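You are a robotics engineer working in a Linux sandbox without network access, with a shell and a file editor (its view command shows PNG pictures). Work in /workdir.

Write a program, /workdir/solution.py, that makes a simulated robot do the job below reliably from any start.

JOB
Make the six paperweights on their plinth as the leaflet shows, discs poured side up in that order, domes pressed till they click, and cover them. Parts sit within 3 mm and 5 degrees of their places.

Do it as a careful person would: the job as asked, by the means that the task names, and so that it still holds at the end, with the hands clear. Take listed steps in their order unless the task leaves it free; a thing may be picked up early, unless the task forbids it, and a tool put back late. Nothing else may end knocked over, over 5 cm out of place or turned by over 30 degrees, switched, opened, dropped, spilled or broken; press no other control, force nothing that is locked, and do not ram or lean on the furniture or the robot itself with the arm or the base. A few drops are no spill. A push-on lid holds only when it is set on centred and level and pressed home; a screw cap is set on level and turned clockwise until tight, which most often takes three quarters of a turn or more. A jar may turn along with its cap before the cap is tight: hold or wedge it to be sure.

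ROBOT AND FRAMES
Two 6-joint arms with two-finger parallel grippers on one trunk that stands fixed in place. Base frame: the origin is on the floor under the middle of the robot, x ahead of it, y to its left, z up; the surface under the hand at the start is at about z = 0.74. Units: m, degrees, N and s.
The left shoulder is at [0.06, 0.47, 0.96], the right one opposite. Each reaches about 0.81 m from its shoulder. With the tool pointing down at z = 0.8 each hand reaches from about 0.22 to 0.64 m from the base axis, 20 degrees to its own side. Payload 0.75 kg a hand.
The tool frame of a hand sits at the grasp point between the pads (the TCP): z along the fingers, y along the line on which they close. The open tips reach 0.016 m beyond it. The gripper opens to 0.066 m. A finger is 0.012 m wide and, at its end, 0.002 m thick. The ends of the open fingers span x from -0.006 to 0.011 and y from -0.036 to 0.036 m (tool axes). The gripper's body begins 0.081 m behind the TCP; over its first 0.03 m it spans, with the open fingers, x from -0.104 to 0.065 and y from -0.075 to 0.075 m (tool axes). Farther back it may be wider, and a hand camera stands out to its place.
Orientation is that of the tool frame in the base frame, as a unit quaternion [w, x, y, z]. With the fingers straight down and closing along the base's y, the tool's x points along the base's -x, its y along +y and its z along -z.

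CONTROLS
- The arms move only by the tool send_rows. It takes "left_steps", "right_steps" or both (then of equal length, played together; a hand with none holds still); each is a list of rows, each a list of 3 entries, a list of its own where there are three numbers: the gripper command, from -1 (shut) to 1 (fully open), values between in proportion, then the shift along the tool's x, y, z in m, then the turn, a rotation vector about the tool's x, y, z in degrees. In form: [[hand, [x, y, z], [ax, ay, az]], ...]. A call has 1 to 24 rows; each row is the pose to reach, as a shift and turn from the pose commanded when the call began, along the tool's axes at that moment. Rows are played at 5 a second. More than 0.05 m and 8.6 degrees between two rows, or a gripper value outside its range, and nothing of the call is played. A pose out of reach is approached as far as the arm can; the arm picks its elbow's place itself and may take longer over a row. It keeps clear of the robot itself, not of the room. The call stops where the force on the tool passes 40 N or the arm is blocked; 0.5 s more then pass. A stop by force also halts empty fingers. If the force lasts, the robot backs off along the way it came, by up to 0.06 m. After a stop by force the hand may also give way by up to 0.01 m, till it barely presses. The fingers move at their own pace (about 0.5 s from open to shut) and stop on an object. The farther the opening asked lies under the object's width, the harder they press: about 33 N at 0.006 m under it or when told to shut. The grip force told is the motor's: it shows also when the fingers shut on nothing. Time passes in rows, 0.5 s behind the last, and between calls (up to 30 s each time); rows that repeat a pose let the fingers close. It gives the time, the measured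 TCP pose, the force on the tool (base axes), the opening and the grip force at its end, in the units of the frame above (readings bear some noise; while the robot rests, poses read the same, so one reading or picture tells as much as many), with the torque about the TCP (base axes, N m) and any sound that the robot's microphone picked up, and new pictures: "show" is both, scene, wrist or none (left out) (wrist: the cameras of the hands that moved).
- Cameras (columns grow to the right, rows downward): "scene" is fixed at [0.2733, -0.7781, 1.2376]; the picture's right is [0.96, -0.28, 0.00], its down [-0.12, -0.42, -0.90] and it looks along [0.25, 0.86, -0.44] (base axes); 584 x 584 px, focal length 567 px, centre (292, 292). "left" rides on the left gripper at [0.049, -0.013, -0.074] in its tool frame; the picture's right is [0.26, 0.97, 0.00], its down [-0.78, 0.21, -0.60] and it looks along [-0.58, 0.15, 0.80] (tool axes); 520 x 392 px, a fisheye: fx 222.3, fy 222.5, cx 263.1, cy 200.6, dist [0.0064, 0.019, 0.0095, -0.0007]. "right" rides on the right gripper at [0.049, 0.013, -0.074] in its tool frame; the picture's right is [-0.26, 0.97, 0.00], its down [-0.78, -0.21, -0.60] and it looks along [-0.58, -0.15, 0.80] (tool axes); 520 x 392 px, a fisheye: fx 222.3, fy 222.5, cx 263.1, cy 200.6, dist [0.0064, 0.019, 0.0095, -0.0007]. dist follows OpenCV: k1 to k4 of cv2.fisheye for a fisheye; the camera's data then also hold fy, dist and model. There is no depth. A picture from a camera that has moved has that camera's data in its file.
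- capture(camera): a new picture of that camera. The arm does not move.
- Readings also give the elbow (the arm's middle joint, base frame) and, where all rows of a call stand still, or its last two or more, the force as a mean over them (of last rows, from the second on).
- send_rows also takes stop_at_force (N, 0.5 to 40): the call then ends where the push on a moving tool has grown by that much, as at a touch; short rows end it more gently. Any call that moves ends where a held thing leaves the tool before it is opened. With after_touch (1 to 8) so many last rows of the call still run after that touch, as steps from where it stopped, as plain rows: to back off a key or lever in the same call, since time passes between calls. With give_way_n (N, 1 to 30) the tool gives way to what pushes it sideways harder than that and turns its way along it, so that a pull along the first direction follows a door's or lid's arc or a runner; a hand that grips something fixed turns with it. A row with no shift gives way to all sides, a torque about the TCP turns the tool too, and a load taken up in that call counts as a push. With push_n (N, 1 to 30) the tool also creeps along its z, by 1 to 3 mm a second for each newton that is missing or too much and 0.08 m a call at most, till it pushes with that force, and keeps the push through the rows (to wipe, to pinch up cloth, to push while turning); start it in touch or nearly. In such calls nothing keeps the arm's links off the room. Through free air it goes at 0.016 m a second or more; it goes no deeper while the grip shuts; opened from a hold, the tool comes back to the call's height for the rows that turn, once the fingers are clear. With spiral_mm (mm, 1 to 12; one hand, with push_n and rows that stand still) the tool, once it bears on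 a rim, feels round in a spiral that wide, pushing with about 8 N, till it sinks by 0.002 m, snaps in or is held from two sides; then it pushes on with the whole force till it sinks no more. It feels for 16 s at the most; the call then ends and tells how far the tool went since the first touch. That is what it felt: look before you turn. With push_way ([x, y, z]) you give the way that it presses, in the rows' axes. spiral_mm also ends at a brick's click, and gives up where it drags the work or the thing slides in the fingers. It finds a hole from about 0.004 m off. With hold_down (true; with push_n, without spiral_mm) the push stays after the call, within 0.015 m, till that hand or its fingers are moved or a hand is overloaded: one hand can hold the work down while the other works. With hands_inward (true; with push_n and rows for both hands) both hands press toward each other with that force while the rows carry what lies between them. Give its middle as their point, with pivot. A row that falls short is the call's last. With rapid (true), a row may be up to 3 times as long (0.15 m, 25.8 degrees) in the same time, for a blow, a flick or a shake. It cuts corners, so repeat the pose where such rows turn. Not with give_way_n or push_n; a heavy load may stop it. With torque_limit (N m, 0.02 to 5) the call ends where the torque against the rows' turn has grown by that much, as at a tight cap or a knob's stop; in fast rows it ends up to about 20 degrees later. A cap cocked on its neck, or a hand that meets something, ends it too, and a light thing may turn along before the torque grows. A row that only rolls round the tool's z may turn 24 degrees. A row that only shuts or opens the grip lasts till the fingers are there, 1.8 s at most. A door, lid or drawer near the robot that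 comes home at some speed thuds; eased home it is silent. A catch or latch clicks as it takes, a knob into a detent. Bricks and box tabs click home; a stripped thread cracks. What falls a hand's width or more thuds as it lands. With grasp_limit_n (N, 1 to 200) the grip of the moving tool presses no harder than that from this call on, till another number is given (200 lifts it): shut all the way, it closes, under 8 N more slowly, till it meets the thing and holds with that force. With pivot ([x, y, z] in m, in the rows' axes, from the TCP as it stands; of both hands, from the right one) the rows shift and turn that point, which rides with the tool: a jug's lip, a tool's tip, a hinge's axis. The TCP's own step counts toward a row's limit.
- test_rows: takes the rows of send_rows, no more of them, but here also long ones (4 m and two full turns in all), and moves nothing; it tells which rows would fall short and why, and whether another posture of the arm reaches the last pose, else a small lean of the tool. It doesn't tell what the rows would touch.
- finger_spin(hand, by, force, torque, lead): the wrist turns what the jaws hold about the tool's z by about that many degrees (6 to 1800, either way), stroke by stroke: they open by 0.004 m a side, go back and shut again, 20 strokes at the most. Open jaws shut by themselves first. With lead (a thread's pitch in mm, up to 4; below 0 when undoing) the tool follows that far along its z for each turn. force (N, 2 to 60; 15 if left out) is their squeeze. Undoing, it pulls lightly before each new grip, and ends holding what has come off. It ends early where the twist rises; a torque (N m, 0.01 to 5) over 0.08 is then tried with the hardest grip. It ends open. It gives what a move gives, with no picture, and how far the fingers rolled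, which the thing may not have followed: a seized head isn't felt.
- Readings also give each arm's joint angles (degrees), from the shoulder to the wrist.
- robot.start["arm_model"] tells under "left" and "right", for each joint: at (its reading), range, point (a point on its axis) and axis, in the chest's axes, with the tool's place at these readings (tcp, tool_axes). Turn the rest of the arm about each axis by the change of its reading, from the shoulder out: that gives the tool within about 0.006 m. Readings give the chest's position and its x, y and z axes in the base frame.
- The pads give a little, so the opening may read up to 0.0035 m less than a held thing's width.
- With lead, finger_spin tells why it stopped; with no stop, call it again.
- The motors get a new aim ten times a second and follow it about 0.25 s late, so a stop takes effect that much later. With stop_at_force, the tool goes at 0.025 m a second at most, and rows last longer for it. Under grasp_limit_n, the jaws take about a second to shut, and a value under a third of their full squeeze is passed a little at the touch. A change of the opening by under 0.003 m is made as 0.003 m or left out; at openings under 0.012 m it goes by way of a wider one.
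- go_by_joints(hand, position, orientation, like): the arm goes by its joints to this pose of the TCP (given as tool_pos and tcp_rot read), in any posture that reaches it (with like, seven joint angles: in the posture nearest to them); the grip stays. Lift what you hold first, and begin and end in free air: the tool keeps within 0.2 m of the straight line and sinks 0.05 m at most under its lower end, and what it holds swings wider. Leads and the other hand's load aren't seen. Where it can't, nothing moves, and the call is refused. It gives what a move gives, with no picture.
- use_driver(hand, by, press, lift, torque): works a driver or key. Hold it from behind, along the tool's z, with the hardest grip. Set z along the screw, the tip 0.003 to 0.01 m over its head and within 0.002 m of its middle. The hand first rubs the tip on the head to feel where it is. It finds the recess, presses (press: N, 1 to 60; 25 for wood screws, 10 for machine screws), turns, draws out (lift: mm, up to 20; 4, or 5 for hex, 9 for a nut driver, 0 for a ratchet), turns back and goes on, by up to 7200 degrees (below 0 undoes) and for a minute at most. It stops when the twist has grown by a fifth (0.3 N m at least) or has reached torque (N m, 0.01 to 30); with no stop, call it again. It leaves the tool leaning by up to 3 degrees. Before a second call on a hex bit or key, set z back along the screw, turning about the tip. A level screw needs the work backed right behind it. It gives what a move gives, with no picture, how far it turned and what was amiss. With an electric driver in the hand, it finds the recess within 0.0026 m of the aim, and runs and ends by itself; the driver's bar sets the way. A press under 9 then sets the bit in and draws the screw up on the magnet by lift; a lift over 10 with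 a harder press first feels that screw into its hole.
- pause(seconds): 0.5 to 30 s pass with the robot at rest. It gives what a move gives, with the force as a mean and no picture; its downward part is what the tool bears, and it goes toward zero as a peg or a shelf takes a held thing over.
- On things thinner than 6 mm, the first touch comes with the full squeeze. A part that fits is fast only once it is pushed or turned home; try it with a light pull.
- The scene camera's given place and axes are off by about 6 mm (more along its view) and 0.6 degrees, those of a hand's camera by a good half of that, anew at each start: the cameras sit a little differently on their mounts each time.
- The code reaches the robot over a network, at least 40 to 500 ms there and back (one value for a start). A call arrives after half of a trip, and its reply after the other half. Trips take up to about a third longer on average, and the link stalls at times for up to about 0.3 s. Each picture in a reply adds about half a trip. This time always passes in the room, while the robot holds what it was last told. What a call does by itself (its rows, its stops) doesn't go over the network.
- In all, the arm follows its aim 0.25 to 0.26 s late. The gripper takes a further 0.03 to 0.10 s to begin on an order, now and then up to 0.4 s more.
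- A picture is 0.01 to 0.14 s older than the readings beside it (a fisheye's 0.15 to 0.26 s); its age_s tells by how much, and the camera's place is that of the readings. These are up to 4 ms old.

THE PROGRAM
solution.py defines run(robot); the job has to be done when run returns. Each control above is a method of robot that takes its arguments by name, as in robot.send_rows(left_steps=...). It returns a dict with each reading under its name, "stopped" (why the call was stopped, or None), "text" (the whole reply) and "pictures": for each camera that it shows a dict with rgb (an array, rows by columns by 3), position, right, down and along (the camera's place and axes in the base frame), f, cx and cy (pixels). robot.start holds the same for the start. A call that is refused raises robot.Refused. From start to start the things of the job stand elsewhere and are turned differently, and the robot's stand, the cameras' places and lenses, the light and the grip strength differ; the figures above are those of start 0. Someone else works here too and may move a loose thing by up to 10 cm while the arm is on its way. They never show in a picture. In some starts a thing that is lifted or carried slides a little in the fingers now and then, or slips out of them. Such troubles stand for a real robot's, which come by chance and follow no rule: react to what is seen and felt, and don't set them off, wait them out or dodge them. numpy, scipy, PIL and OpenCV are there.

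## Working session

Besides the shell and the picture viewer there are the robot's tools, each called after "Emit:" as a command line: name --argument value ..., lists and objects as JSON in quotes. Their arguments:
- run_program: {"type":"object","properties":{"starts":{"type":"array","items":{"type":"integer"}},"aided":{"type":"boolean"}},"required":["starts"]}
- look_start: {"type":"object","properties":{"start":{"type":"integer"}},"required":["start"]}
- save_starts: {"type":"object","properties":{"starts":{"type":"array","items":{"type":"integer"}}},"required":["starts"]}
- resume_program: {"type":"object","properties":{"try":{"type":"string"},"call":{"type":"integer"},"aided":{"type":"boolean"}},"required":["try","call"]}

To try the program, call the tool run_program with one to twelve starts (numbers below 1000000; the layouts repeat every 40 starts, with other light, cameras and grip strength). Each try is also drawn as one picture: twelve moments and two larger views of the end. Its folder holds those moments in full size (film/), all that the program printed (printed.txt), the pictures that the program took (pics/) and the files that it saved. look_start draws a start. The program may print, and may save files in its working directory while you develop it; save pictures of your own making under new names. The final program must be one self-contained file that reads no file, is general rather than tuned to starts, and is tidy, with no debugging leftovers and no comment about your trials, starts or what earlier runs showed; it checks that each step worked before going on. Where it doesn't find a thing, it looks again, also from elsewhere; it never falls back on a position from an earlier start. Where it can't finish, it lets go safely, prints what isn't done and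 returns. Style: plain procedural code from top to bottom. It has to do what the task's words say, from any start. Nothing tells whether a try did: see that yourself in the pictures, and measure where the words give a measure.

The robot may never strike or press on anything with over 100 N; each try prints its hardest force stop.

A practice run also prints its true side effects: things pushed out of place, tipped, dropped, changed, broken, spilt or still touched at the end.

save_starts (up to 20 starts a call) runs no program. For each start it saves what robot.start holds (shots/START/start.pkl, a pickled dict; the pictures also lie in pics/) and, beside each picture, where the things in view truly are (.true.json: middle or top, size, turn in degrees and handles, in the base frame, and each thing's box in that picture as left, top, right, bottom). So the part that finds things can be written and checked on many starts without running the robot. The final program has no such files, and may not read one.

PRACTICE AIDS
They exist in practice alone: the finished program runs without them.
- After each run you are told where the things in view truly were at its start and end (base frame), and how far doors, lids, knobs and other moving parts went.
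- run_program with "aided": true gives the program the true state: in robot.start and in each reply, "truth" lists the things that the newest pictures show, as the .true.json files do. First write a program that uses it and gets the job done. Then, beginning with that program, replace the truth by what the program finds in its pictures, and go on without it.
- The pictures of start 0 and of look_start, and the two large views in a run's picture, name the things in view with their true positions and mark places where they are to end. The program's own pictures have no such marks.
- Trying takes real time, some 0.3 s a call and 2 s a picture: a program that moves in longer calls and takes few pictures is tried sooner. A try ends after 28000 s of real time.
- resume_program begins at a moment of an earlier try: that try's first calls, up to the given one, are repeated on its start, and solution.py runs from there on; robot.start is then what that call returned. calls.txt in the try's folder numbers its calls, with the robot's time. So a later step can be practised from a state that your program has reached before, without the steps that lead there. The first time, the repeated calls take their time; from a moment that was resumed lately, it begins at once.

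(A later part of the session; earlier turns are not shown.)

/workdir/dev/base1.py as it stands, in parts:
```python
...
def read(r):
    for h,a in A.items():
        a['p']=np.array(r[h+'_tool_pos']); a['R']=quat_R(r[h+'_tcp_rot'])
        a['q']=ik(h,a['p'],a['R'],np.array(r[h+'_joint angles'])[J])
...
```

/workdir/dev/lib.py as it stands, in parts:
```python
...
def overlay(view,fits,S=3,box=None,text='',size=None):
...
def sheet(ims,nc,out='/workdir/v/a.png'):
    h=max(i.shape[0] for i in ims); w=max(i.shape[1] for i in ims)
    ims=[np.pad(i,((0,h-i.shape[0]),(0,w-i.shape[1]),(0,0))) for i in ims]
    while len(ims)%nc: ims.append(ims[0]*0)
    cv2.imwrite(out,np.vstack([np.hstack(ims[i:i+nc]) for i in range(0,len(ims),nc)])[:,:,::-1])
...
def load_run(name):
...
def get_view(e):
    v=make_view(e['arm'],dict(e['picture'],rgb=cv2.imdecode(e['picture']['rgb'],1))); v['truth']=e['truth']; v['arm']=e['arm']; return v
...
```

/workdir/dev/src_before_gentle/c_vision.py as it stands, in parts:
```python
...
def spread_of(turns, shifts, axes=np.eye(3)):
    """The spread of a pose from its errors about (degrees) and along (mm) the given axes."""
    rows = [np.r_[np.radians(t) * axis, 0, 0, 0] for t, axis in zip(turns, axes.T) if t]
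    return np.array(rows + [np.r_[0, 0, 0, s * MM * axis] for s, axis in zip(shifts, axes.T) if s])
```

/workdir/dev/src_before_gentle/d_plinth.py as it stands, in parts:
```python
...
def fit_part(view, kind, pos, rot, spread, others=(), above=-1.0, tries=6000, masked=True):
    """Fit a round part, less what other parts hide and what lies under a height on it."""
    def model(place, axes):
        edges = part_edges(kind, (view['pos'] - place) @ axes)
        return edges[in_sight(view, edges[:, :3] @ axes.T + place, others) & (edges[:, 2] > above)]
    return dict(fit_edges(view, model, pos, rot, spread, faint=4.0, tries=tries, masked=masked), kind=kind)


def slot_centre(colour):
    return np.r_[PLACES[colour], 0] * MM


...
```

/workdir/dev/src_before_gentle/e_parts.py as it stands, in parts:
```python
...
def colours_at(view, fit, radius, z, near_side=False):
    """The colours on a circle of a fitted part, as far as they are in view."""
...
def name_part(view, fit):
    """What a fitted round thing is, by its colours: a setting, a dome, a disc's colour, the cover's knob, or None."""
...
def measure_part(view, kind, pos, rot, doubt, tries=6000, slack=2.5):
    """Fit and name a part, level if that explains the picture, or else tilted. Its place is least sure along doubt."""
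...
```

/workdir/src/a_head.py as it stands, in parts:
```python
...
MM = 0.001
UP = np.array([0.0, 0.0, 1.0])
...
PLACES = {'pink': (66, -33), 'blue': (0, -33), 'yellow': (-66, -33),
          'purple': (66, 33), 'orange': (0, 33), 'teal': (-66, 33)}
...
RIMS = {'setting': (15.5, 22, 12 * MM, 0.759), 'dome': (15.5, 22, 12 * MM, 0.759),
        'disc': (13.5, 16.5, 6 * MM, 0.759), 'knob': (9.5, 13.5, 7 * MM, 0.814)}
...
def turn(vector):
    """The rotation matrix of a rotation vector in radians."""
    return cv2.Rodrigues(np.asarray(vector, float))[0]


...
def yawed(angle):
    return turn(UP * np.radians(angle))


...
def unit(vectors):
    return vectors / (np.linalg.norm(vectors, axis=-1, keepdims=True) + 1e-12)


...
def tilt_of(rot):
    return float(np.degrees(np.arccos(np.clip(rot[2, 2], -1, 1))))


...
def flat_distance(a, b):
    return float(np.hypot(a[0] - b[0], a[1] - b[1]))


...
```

View /workdir/v/a.png

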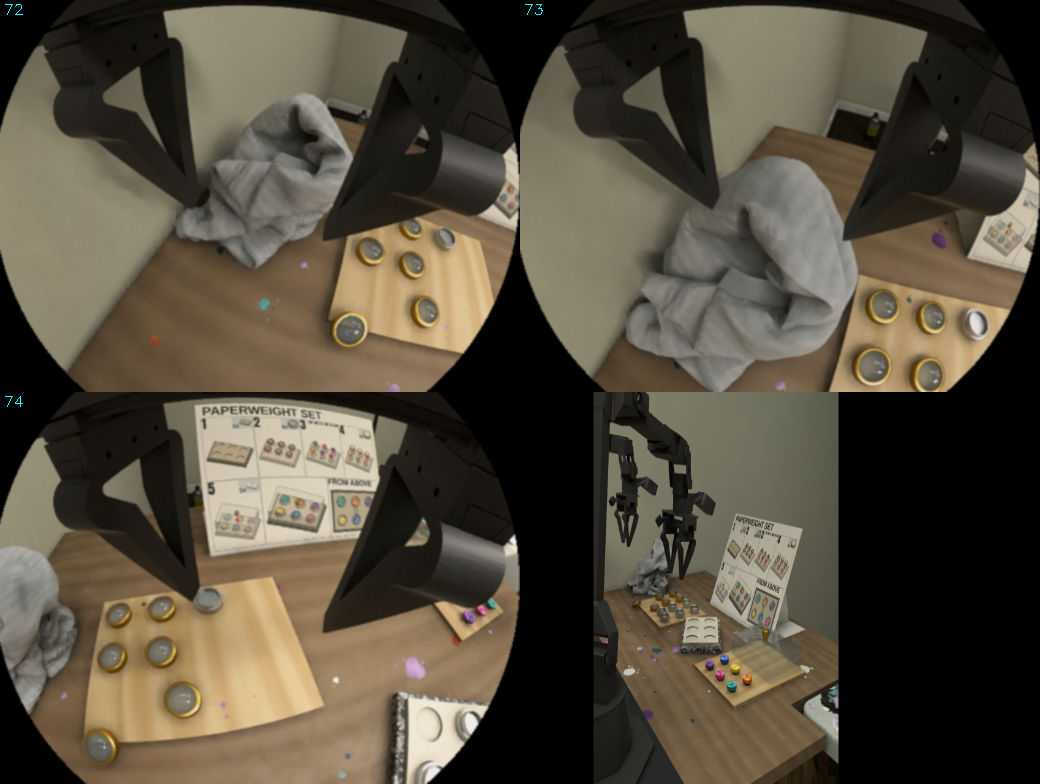

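```bash
cd /workdir
cat > /tmp/a.py <<'EOF'
exec(open('/workdir/dev/lib.py').read())
import re
M=[]
for d in sorted(glob.glob('runs/03[23]*')):
    if d.endswith('45'): continue
    V,K=load_run(os.path.basename(d)); free=[k['free'] for k in K if k['tag']=='move']
    L=[l for l in open(d+'/log.txt') if '   miss ' in l]
    if len(L)!=len(free): print(d,len(L),len(free)); continue
    for l,f in zip(L,free):
        if f:
            x=np.array([float(t) for t in re.findall(r'-?\d+\.\d+',l.split('miss')[1])]); M.append(x)
            if np.abs(x[:6]).max()>1.25 or np.linalg.norm(x[6:])>7: print(d,l.strip())
M=np.array(M); print(len(M)); print(np.percentile(np.abs(M),[50,90,99,99.9,100],axis=0))
EOF
python3 /tmp/a.py
```

```text
runs/032_start1 323 319
runs/032_start11 c124 v50    miss [0.17 0.42 -1.37 -0.34 0.80 0.01] [2.40 -1.17 2.89]
runs/032_start11 c372 v124    miss [-0.00 0.29 0.58 -0.02 0.34 -0.02] [-4.54 -0.11 -6.11]
runs/032_start13 c5 v0    miss [-0.05 -0.79 1.29 0.03 -0.79 -0.16] [-1.28 0.47 1.51]
runs/032_start13 c16 v3    miss [0.01 -0.99 -0.45 -0.27 -0.13 0.32] [0.79 0.77 13.2]
runs/032_start13 c18 v4    miss [-0.12 -0.22 1.64 0.01 -0.71 0.10] [-4.48 1.13 -6.31]
runs/032_start13 c307 v107    miss [0.07 -0.46 1.55 0.09 -0.67 -0.23] [-4.03 1.05 -3.60]
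runs/032_start2 c50 v15    miss [-0.02 -0.77 -0.44 0.13 0.15 0.27] [1.75 -0.25 9.12]
runs/032_start2 c315 v107    miss [-0.06 -0.65 -1.32 0.05 0.61 0.33] [3.10 0.38 13.3]
runs/032_start2 c322 v109    miss [0.11 -0.86 -0.79 0.10 0.45 -0.14] [1.57 -1.44 12.6]
runs/032_start2 c405 v132    miss [0.00 0.33 -1.28 -0.01 0.76 -0.00] [2.58 -0.05 3.22]
runs/032_start2 c421 v135    miss [0.04 -0.38 -0.17 0.14 -0.43 -0.36] [2.82 0.74 6.47]
runs/032_start3 c154 v56    miss [-0.05 -0.29 1.27 -0.11 -0.93 0.17] [-2.02 1.09 -3.62]
runs/032_start3 c261 v95    miss [0.00 0.20 0.88 -0.12 -0.15 0.36] [-4.51 -0.34 -6.79]
runs/032_start3 c366 v123    miss [-0.05 -0.21 -0.83 -0.28 0.14 0.28] [3.95 1.37 7.26]
runs/032_start3 c390 v129    miss [0.01 0.59 -1.54 0.06 0.31 0.11] [4.11 -0.30 2.61]
runs/032_start3 c426 v137    miss [-0.23 -0.37 1.34 0.09 -0.77 -0.41] [-2.09 -2.19 -3.54]
runs/033_start18 c21 v4    miss [-0.34 0.89 -1.57 0.15 1.16 2.94] [1.53 -2.78 -0.09]
runs/033_start18 c22 v5    miss [-0.21 0.24 -0.61 0.64 0.98 2.25] [-0.90 0.13 0.81]
runs/033_start18 c23 v6    miss [-0.18 0.15 -0.81 0.63 0.76 2.41] [1.18 0.36 2.56]
runs/033_start18 c34 v6    miss [0.12 -1.26 0.17 -0.01 -0.25 -0.34] [-0.86 0.97 9.98]
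runs/033_start19 c19 v3    miss [0.05 -1.21 0.62 0.01 -0.76 0.21] [-0.76 -0.47 7.38]
runs/033_start19 c133 v49    miss [-0.02 -0.72 1.43 0.07 -0.74 -0.06] [-2.06 -0.07 -0.03]
runs/033_start4 325 295
runs/033_start47 c299 v142    miss [-0.24 -0.63 -0.61 -0.01 0.61 0.21] [1.08 -2.01 8.22]
runs/033_start47 c429 v183    miss [-0.58 0.03 0.41 1.39 -0.59 -1.26] [0.10 2.01 -2.10]
3025
[[ 0.06  0.12  0.18  0.09  0.18  0.12  0.7   0.5   0.86]
 [ 0.18  0.3   0.56  0.26  0.46  0.33  1.95  1.51  2.32]
 [ 0.31  0.54  1.06  0.52  0.76  0.67  3.55  3.01  4.3 ]
 [ 0.48  0.99  1.54  0.95  0.98  1.26  4.48  4.17  9.96]
 [ 0.58  1.26  1.64  1.39  1.16  2.94  4.64  5.25 13.3 ]]
```

```bash
cd /workdir; for d in runs/02[0-9]* runs/03[23]*; do grep -A1 " hover " $d/log.txt 2>/dev/null | grep -B1 "SETBACK" | grep hover | sed "s|^|$(basename $d) |" | cut -c1-130; done | head -50; echo; cat runs/02[3-7]*/log.txt runs/03[23]*/log.txt | grep " hover " | awk '{k=$4; if(k!="setting"&&k!="dome"&&k!="knob"&&k!="None")k="disc"; print k,$5}' | python3 -c "
import sys,numpy as np,collections
D=collections.defaultdict(list)
for l in sys.stdin: k,q=l.split(); D[k].append(float(q))
for k,v in D.items(): print(k,len(v),np.percentile(v,[0,2,5,10,25,50,90]).round(2))"
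```

```text
021_start3 c106 v37 hover None 0.124 188 [1.17 1.40 -0.66] [625.6 171.1 744.5] tilt 0.352 (4.37e-15 18.0)
023_start8 c118 v46 hover setting 0.434 168 [2.92 0.11 -4.55] [695.8 137.6 740.6] tilt 23.9 (19.5 42.9)
032_start11 c107 v42 hover None 0.0911 191 [2.20 0.56 -4.08] [609.2 234.4 738.2] tilt 0.277 (-4.73e-16 6.0)
032_start3 c119 v44 hover setting 0.367 186 [1.12 -2.20 2.91] [696.8 242.1 746.3] tilt 0.349 (9.45e-16 28.0)
032_start3 c154 v57 hover setting 0.372 186 [-0.29 -2.00 4.06] [696.6 242.1 746.8] tilt 0.606 (1.29e-15 28.0)
033_start15 c134 v46 hover setting 0.365 190 [0.26 0.32 2.61] [644.3 265.7 751.0] tilt 0.393 (1.5e-15 12.0)
033_start15 c136 v48 hover setting 0.376 188 [0.36 0.15 0.85] [644.4 265.6 750.5] tilt 0.542 (-1.19e-15 12.0)
033_start15 c145 v57 hover setting 0.34 191 [-0.32 -1.48 -7.32] [379.1 47.1 753.8] tilt 0.193 (2.49e-16 -0)
033_start15 c148 v60 hover setting 0.345 191 [-0.73 0.01 -5.10] [378.3 48.7 757.5] tilt 0.634 (-3.56e-16 -0)
033_start15 c193 v101 hover setting 0.36 190 [0.57 -0.33 0.27] [644.8 265.3 750.4] tilt 0.529 (8.57e-17 12.0)
033_start15 c195 v103 hover setting 0.374 188 [-0.22 -0.33 1.86] [644.5 265.3 750.6] tilt 0.148 (4.16e-16 12.0)
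033_start15 c204 v112 hover setting 0.319 191 [0.09 -1.41 -6.37] [379.0 47.4 754.3] tilt 0.349 (-7.97e-15 -0)
033_start15 c207 v115 hover setting 0.328 192 [-0.84 0.22 -3.40] [378.4 48.7 757.7] tilt 0.46 (1.38e-15 -0)
033_start17 c76 v28 hover None 0.0921 192 [1.17 2.40 -1.35] [532.2 213.9 746.2] tilt 0.124 (4.79e-15 -0)
033_start19 c98 v35 hover None 0.0914 191 [1.44 2.48 -1.50] [564.7 243.1 747.0] tilt 0.338 (-7.16e-16 -0)
033_start4 c50 v19 hover None 0.117 191 [-0.43 -1.22 -0.02] [510.2 152.1 748.8] tilt 0.295 (9.99e-15 -0)
033_start47 c118 v47 hover dome 0.378 192 [-4.68 0.75 0.47] [427.6 415.6 747.0] tilt 0.755 (3.58e-15 -0)
033_start47 c125 v54 hover dome 0.381 192 [-4.98 1.14 -2.67] [427.6 415.5 746.6] tilt 0.489 (-8.09e-16 -0)
033_start47 c135 v64 hover setting 0.323 192 [-0.36 -0.76 -4.96] [392.4 -5.63 756.4] tilt 0.226 (1.44e-15 2.0)
033_start47 c138 v67 hover setting 0.306 190 [-0.68 -1.10 -5.80] [392.3 -6.02 756.1] tilt 0.432 (4.2e-15 2.0)
033_start47 c153 v82 hover setting 0.321 191 [-1.05 -0.50 -6.04] [392.3 -5.75 756.3] tilt 0.181 (-1.06e-15 2.0)
033_start47 c156 v85 hover setting 0.318 192 [-0.90 -1.24 -5.40] [392.2 -6.32 756.1] tilt 0.824 (8.97e-17 2.0)

setting 179 [0.31 0.32 0.36 0.4  0.47 0.53 0.6 ]
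disc 178 [0.58 0.6  0.63 0.66 0.7  0.74 0.81]
dome 125 [0.38 0.54 0.56 0.57 0.59 0.62 0.66]
knob 22 [0.58 0.58 0.59 0.6  0.62 0.66 0.72]
None 4 [0.09 0.09 0.09 0.09 0.09 0.09 0.11]
```

```bash
cd /workdir; grep -n "closer\|hover\|=====\|SETBACK" runs/033_start47/log.txt | sed -n 12,60p | cut -c1-140; cat dev/sh.py
```

```text
213:c112 v41 ===== setting teal
217:c114 v43 closer setting [400.4 89.0 734.7] 0.265 0.189
221:c116 v45 closer setting [637.1 219.5 744.1] 0.332 0.767
225:c118 v47 hover dome 0.378 192 [-4.68 0.75 0.47] [427.6 415.6 747.0] tilt 0.755 (3.58e-15 -0)
226:c118 v47 SETBACK the setting is not where it was seen
227:c118 v47 ===== setting teal
233:c121 v50 closer setting [404.3 90.7 740.6] 0.286 0.293
237:c123 v52 closer setting [637.9 219.5 743.2] 0.323 0.724
241:c125 v54 hover dome 0.381 192 [-4.98 1.14 -2.67] [427.6 415.5 746.6] tilt 0.489 (-8.09e-16 -0)
242:c125 v54 SETBACK the setting is not where it was seen
243:c125 v54 ===== setting teal
247:c127 v56 closer dome [527.2 360.0 749.1] 0.467 0.446
251:c129 v58 closer setting [399.5 95.7 738.1] 0.247 0.84
261:c134 v63 closer setting [392.8 -4.87 761.4] 0.424 0.8
263:c135 v64 hover setting 0.323 192 [-0.36 -0.76 -4.96] [392.4 -5.63 756.4] tilt 0.226 (1.44e-15 2.0)
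264:c135 v64 SETBACK the setting is not where it was seen
265:c135 v64 ===== setting teal
269:c137 v66 closer setting [393.0 -4.92 761.9] 0.393 0.0438
271:c138 v67 hover setting 0.306 190 [-0.68 -1.10 -5.80] [392.3 -6.02 756.1] tilt 0.432 (4.2e-15 2.0)
272:c138 v67 SETBACK the setting is not where it was seen
273:c138 v67 ===== setting teal
289:c146 v75 closer setting [429.1 -11.2 759.1] 0.195 0.0652
301:c152 v81 closer setting [393.3 -5.25 762.4] 0.402 0.319
303:c153 v82 hover setting 0.321 191 [-1.05 -0.50 -6.04] [392.3 -5.75 756.3] tilt 0.181 (-1.06e-15 2.0)
304:c153 v82 SETBACK the setting is not where it was seen
305:c153 v82 ===== setting teal
309:c155 v84 closer setting [393.1 -5.08 761.5] 0.406 0.757
311:c156 v85 hover setting 0.318 192 [-0.90 -1.24 -5.40] [392.2 -6.32 756.1] tilt 0.824 (8.97e-17 2.0)
312:c156 v85 SETBACK the setting is not where it was seen
313:c156 v85 ===== setting teal
319:c159 v88 closer setting [399.4 96.1 729.1] 0.255 0.129
323:c161 v90 closer setting [637.2 219.6 744.5] 0.322 0.858
331:c165 v94 closer setting [396.4 91.4 769.3] 0.267 0.351
337:c168 v97 hover setting 0.436 190 [-1.21 -9.23 -6.13] [262.6 -30.5 768.9] tilt 0.9 (-8.76e-16 -0)
339:c169 v98 hover setting 0.565 192 [3.09 -5.04 -7.80] [265.7 -35.5 761.1] tilt 0.588 (-1.52e-15 -0)
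362:c182 v101 ===== disc pink
366:c184 v103 hover pink 0.71 50 [0.18 1.70 0.59] [442.0 -257.3 755.5] tilt 0.484 (-9.73e-15 -0)
389:c195 v106 ===== disc blue
393:c197 v108 hover blue 0.774 50 [1.16 0.12 1.15] [503.1 -198.3 755.6] tilt 0.11 (4.17e-15 -0)
416:c208 v111 ===== disc yellow
420:c210 v113 hover yellow 0.798 50 [0.51 0.44 -0.50] [500.0 -260.3 755.4] tilt 0.397 (1.17e-15 4.0)
444:c222 v116 ===== disc purple
448:c224 v118 hover purple 0.605 50 [1.99 0.05 3.76] [445.2 -195.3 755.1] tilt 0.525 (-1.3e-15 -0)
487:c241 v124 ===== disc purple
491:c243 v126 hover purple 0.699 50 [1.16 -0.40 -2.57] [268.8 -42.2 759.9] tilt 0.336 (-59.7 -0)
534:c264 v132 ===== disc purple
538:c266 v134 hover purple 0.691 50 [1.03 -0.87 -0.79] [269.0 -43.5 759.8] tilt 0.268 (-59.7 -0)
583:c289 v140 ===== disc purple
587:c291 v142 hover purple 0.674 50 [0.50 -0.13 -0.90] [268.6 -44.0 760.7] tilt 0.169 (-59.7 -0)
# sh.py run half nc n1 n2 ... : sheet of views with their fits
exec(open('/workdir/dev/lib.py').read())
V,K=load_run(sys.argv[1]); half=int(sys.argv[2]); ims=[]
for n in map(int,sys.argv[4:]):
    fits=[]
    for k in K:
        if k['n']==n and k['tag'] in('gap','placed','hover','fit'): fits=k.get('fits') or [k['fit']]
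    ims.append(overlay(get_view(V[n]),fits,S=max(1,round(170/half)) if half else 1,box=half or None,text=n))
sheet(ims,int(sys.argv[3]))
```

```bash
cd /workdir; cat > /tmp/a.py <<'EOF'
exec(open('/workdir/dev/lib.py').read())
ims=[]
for run,ns in (('033_start15',(46,57)),('032_start3',(44,)),('033_start47',(45,47,64))):
    V,K=load_run(run)
    for n in ns:
        fits=[k['fit'] for k in K if k['n']==n and k['tag']=='hover']
        v=get_view(V[n])
        if not fits: fits=[measure_part(v,'setting',np.array([.637,.2195,.744]),np.eye(3),5*MM*UP,30000,3.5)]
        ims.append(overlay(v,fits,S=2,box=75,text=f'{run[-4:]} {n}')); ims.append(overlay(v,[dict(fits[0],edges=fits[0]['edges'][[0,22]])],S=2,box=75))
sheet(ims,4)
EOF
python3 /tmp/a.py
```

```text
(no output)
```

View /workdir/v/a.png

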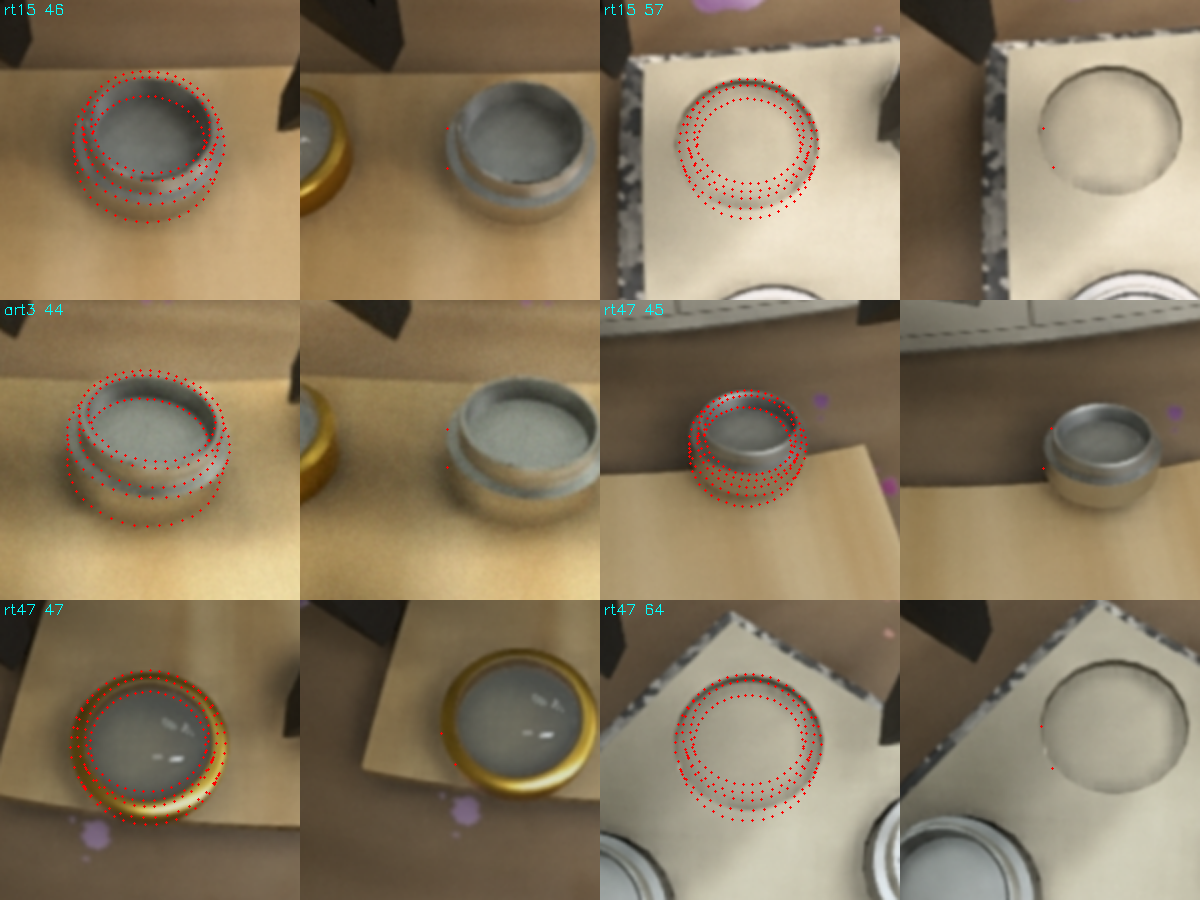

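```bash
cd /workdir; cat > /tmp/a.py <<'EOF'
exec(open('/workdir/dev/lib.py').read())
def feat(v,fit):
    inner=np.vstack([colours_at(v,fit,r,12) for r in (3,7,11,14)])
    if len(inner)<60: return None
    b=np.log(inner.min(1)+8); return np.percentile(b,90)-np.percentile(b,10)
for d in sorted(glob.glob('runs/03[23]*')):
    V,K=load_run(os.path.basename(d)); T=[];E=[];B=[]
    for k in K:
        if k['tag']=='placed' and k['fits'][0]['kind']=='setting':
            v=get_view(V[k['n']]); fit,pl=k['fits']; T.append(feat(v,fit)); st=[s for s in K if s['tag']=='state' and s['n']<k['n']][-1]
            for c in PLACES:
                if c not in st['job']['made'] and c!=st['colour']:
                    p=pl['pos']+pl['rot']@slot_centre(c)-12*MM*UP
                    if flat_distance(p,fit['pos'])<0.07: E.append(feat(v,dict(pos=p,rot=pl['rot'])))
        if k['tag']=='hover' and k['fit']['name']=='setting' and k['fit']['pos'][0]>0.4 and k['fit']['pos'][1]>0.1: B.append(feat(get_view(V[k['n']]),k['fit']))
    f=lambda a:np.array([x for x in a if x is not None])
    print(d[5:],'placed',f(T).min().round(2) if len(f(T)) else 0,'board',f(B).min().round(2),'empty',np.sort(f(E))[-3:])
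EOF
python3 /tmp/a.py
```

```text
032_start0 placed 0.28 board 0.25 empty [0.07 0.13 0.14]
032_start1 placed 0.25 board 0.2 empty [0.14 0.15 0.15]
032_start11 placed 0.25 board 0.2 empty [0.14 0.15 0.15]
032_start13 placed 0.23 board 0.25 empty [0.07 0.08 0.09]
032_start2 placed 0.01 board 0.01 empty [0.01 0.01 0.02]
032_start3 placed 0.21 board 0.17 empty [0.13 0.13 0.15]
033_start14 placed 0.27 board 0.21 empty [0.1  0.12 0.16]
033_start15 placed 0.22 board 0.21 empty [0.09 0.12 0.13]
033_start16 placed 0.29 board 0.25 empty [0.06 0.09 0.12]
033_start17 placed 0.3 board 0.21 empty [0.13 0.13 0.16]
033_start18 placed 0.23 board 0.16 empty [0.11 0.19 0.32]
033_start19 placed 0.26 board 0.12 empty [0.11 0.22 0.25]
033_start4 placed 0.23 board 0.16 empty [0.07 0.08 0.1 ]
033_start45 placed 0 board 0.2 empty []
033_start46 placed 0.23 board 0.16 empty [0.07 0.08 0.1 ]
033_start47 placed 0.29 board 0.24 empty [0.07 0.11 0.13]
```

```bash
cd /workdir; cat > /tmp/a.py <<'EOF'
exec(open('/workdir/dev/lib.py').read())
def seeds(view,kind,pos,doubt,tries,slack):
    out=[]
    for a in range(0,360,60):
        rot=turn(np.radians(18)*yawed(a)[:,0]); lever=rot[:,2]*RIMS[kind][2]
        sp=spread_of([7,7,0],[0,0,0]); sp[:,3:]=-np.cross(sp[:,:3],lever)
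        sp=np.vstack([sp,spread_of([0,0,0],[slack,slack,1.5]),np.r_[0,0,0,doubt]])
        out.append(fit_part(view,kind,pos+RIMS[kind][2]*UP-lever,rot,sp,tries=tries))
    return out
V,K=load_run('033_start47'); ims=[]
for n,kind,p in ((45,'setting',(637.1,219.5,744.1)),(52,'setting',(637.9,219.5,743.2)),(47,'dome',(427.6,415.6,747)),(63,'setting',(392.8,-4.9,761.4)),(64,'setting',(392.4,-5.6,756.4)),(43,'setting',(400.4,89,734.7))):
    v=get_view(V[n]); p=np.array(p)*MM; d=8*MM*unit(p-v['pos'])
    t=time.time(); m=measure_part(v,kind,p,np.eye(3),d,30000,3.5); t1=time.time()
    S=seeds(v,kind,m['pos'],d,12000,2.5); b=max(S,key=lambda f:f['quality'])
    print(n,round(m['quality'],2),round(t1-t,2),round(time.time()-t1,2),[(round(f['quality'],2),round(tilt_of(f['rot']))) for f in S],b['pos']/MM,b['rot'][:,2],name_part(v,b))
    ims.append(overlay(v,[b],S=2,box=75,text=n))
sheet(ims,3)
EOF
python3 /tmp/a.py
```

```text
45 0.33 0.47 0.3 [(0.29, 14), (0.38, 18), (0.31, 23), (0.34, 12), (0.36, 18), (0.32, 21)] [637.47 218.34 744.8 ] [ 0.31 -0.01  0.95] setting
52 0.32 0.29 0.29 [(0.32, 4), (0.39, 19), (0.39, 19), (0.35, 14), (0.36, 17), (0.33, 22)] [637.64 218.73 744.73] [ 0.32 -0.02  0.95] setting
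47 0.57 0.17 0.18 [(0.56, 1), (0.57, 1), (0.57, 1), (0.57, 3), (0.57, 2), (0.55, 2)] [427.76 414.82 748.36] [-0.03  0.05  1.  ] dome
63 0.42 0.31 0.29 [(0.42, 4), (0.42, 3), (0.38, 12), (0.41, 14), (0.4, 14), (0.39, 7)] [392.48  -4.37 762.  ] [ 0.02 -0.04  1.  ] setting
64 0.32 0.39 0.27 [(0.35, 7), (0.33, 11), (0.35, 7), (0.34, 11), (0.36, 11), (0.34, 8)] [391.2   -3.61 761.42] [-0.19 -0.02  0.98] setting
43 0.28 0.3 0.27 [(0.27, 17), (0.27, 18), (0.32, 21), (0.29, 17), (0.31, 21), (0.27, 11)] [395.35  82.92 738.88] [0.33 0.15 0.93] setting
```

View /workdir/v/a.png

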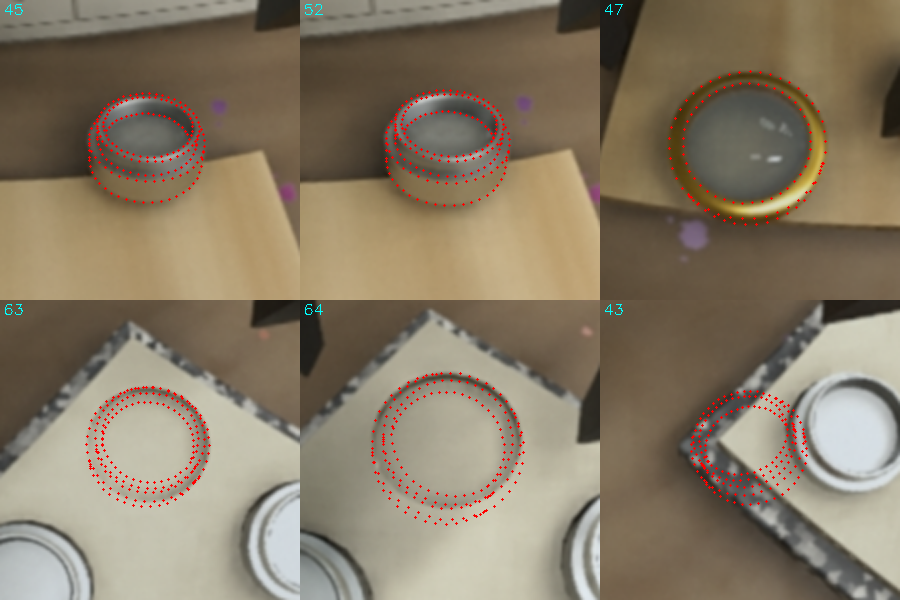

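```bash
cd /workdir; cat > /tmp/a.py <<'EOF'
exec(open('/workdir/dev/lib.py').read())
import re
_fe=fit_edges
def run_case(v,p,faint):
    global fit_edges
    fit_edges=lambda *a,**k:_fe(*a,**dict(k,faint=faint))
    d=6*MM*unit(p-v['pos']); m=measure_part(v,'setting',p,np.eye(3),d,10000,3.0); best=m
    for a in range(0,360,60):
        rot=turn(np.radians(18)*yawed(a)[:,0]); lever=rot[:,2]*12*MM
        sp=spread_of([7,7,0],[0,0,0]); sp[:,3:]=-np.cross(sp[:,:3],lever)
        sp=np.vstack([sp,spread_of([0,0,0],[2.5,2.5,1.5]),np.r_[0,0,0,d]])
        f=fit_part(v,'setting',m['pos']+12*MM*UP-lever,rot,sp,tries=6000)
        if f['quality']>best['quality']: best=f
    return best['quality']
for run in ('033_start15','033_start47','032_start3','032_start2','032_start13','033_start17'):
    V,K=load_run(run); seen=[]
    for l in open(f'runs/{run}/log.txt'):
        m=re.match(r'c\d+ v(\d+) (closer|hover) (setting|None) (.*)',l)
        if not m: continue
        br=re.findall(r'\[(.*?)\]',m.group(4)); p=np.array(list(map(float,br[-1].split())))*MM
        q=float(m.group(4).split()[0]) if m.group(2)=='hover' else float(m.group(4).split(']')[1].split()[0])
        if q>0.45 or any(k==m.group(2) and flat_distance(p,s)<0.006 for k,s in seen): continue
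        seen.append((m.group(2),p)); v=get_view(V[int(m.group(1))])
        print(run,m.group(1),m.group(2),(p/MM).round(),q,np.array([run_case(v,p,f) for f in (4,2,1)]))
EOF
python3 /tmp/a.py
```

```text
033_start15 40 hover [644. 193. 750.] 0.419 [0.42 0.5  0.54]
033_start15 46 hover [644. 266. 751.] 0.365 [0.37 0.45 0.5 ]
033_start15 54 closer [318. 123. 747.] 0.296 [0.31 0.41 0.47]
033_start15 56 closer [380.  49. 761.] 0.426 [0.43 0.5  0.56]
033_start15 57 hover [379.  47. 754.] 0.34 [0.37 0.44 0.5 ]
033_start15 69 closer [289.  76. 761.] 0.305 [0.31 0.37 0.44]
033_start15 80 closer [456.  -3. 726.] 0.227 [0.24 0.3  0.33]
033_start15 97 closer [603. 551. 752.] 0.248 [0.26 0.34 0.43]
033_start15 109 closer [324. 119. 729.] 0.289 [0.31 0.39 0.45]
033_start47 43 closer [400.  89. 735.] 0.265 [0.32 0.36 0.42]
033_start47 45 closer [637. 220. 744.] 0.332 [0.38 0.44 0.49]
033_start47 58 closer [400.  96. 738.] 0.247 [0.28 0.35 0.44]
033_start47 63 closer [393.  -5. 761.] 0.424 [0.43 0.49 0.54]
033_start47 64 hover [392.  -6. 756.] 0.323 [0.36 0.42 0.48]
033_start47 75 closer [429. -11. 759.] 0.195 [0.22 0.32 0.34]
033_start47 97 hover [263. -30. 769.] 0.436 [0.58 0.63 0.65]
032_start3 44 hover [697. 242. 746.] 0.367 [0.37 0.44 0.49]
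032_start3 46 hover [699. 170. 747.] 0.413 [0.42 0.49 0.53]
032_start2 27 closer [382. 107. 734.] 0.305 [0.37 0.41 0.48]
032_start2 28 closer [379. 101. 768.] 0.349 [0.38 0.43 0.49]
032_start2 29 closer [530. 200. 744.] 0.276 [0.32 0.43 0.46]
032_start2 52 hover [733. 209. 747.] 0.443 [0.45 0.49 0.53]
032_start13 42 hover [691. 274. 750.] 0.421 [0.42 0.49 0.54]
032_start13 48 hover [691. 202. 750.] 0.407 [0.41 0.49 0.54]
033_start17 28 hover [532. 214. 746.] 0.0921 [0.12 0.18 0.25]
```

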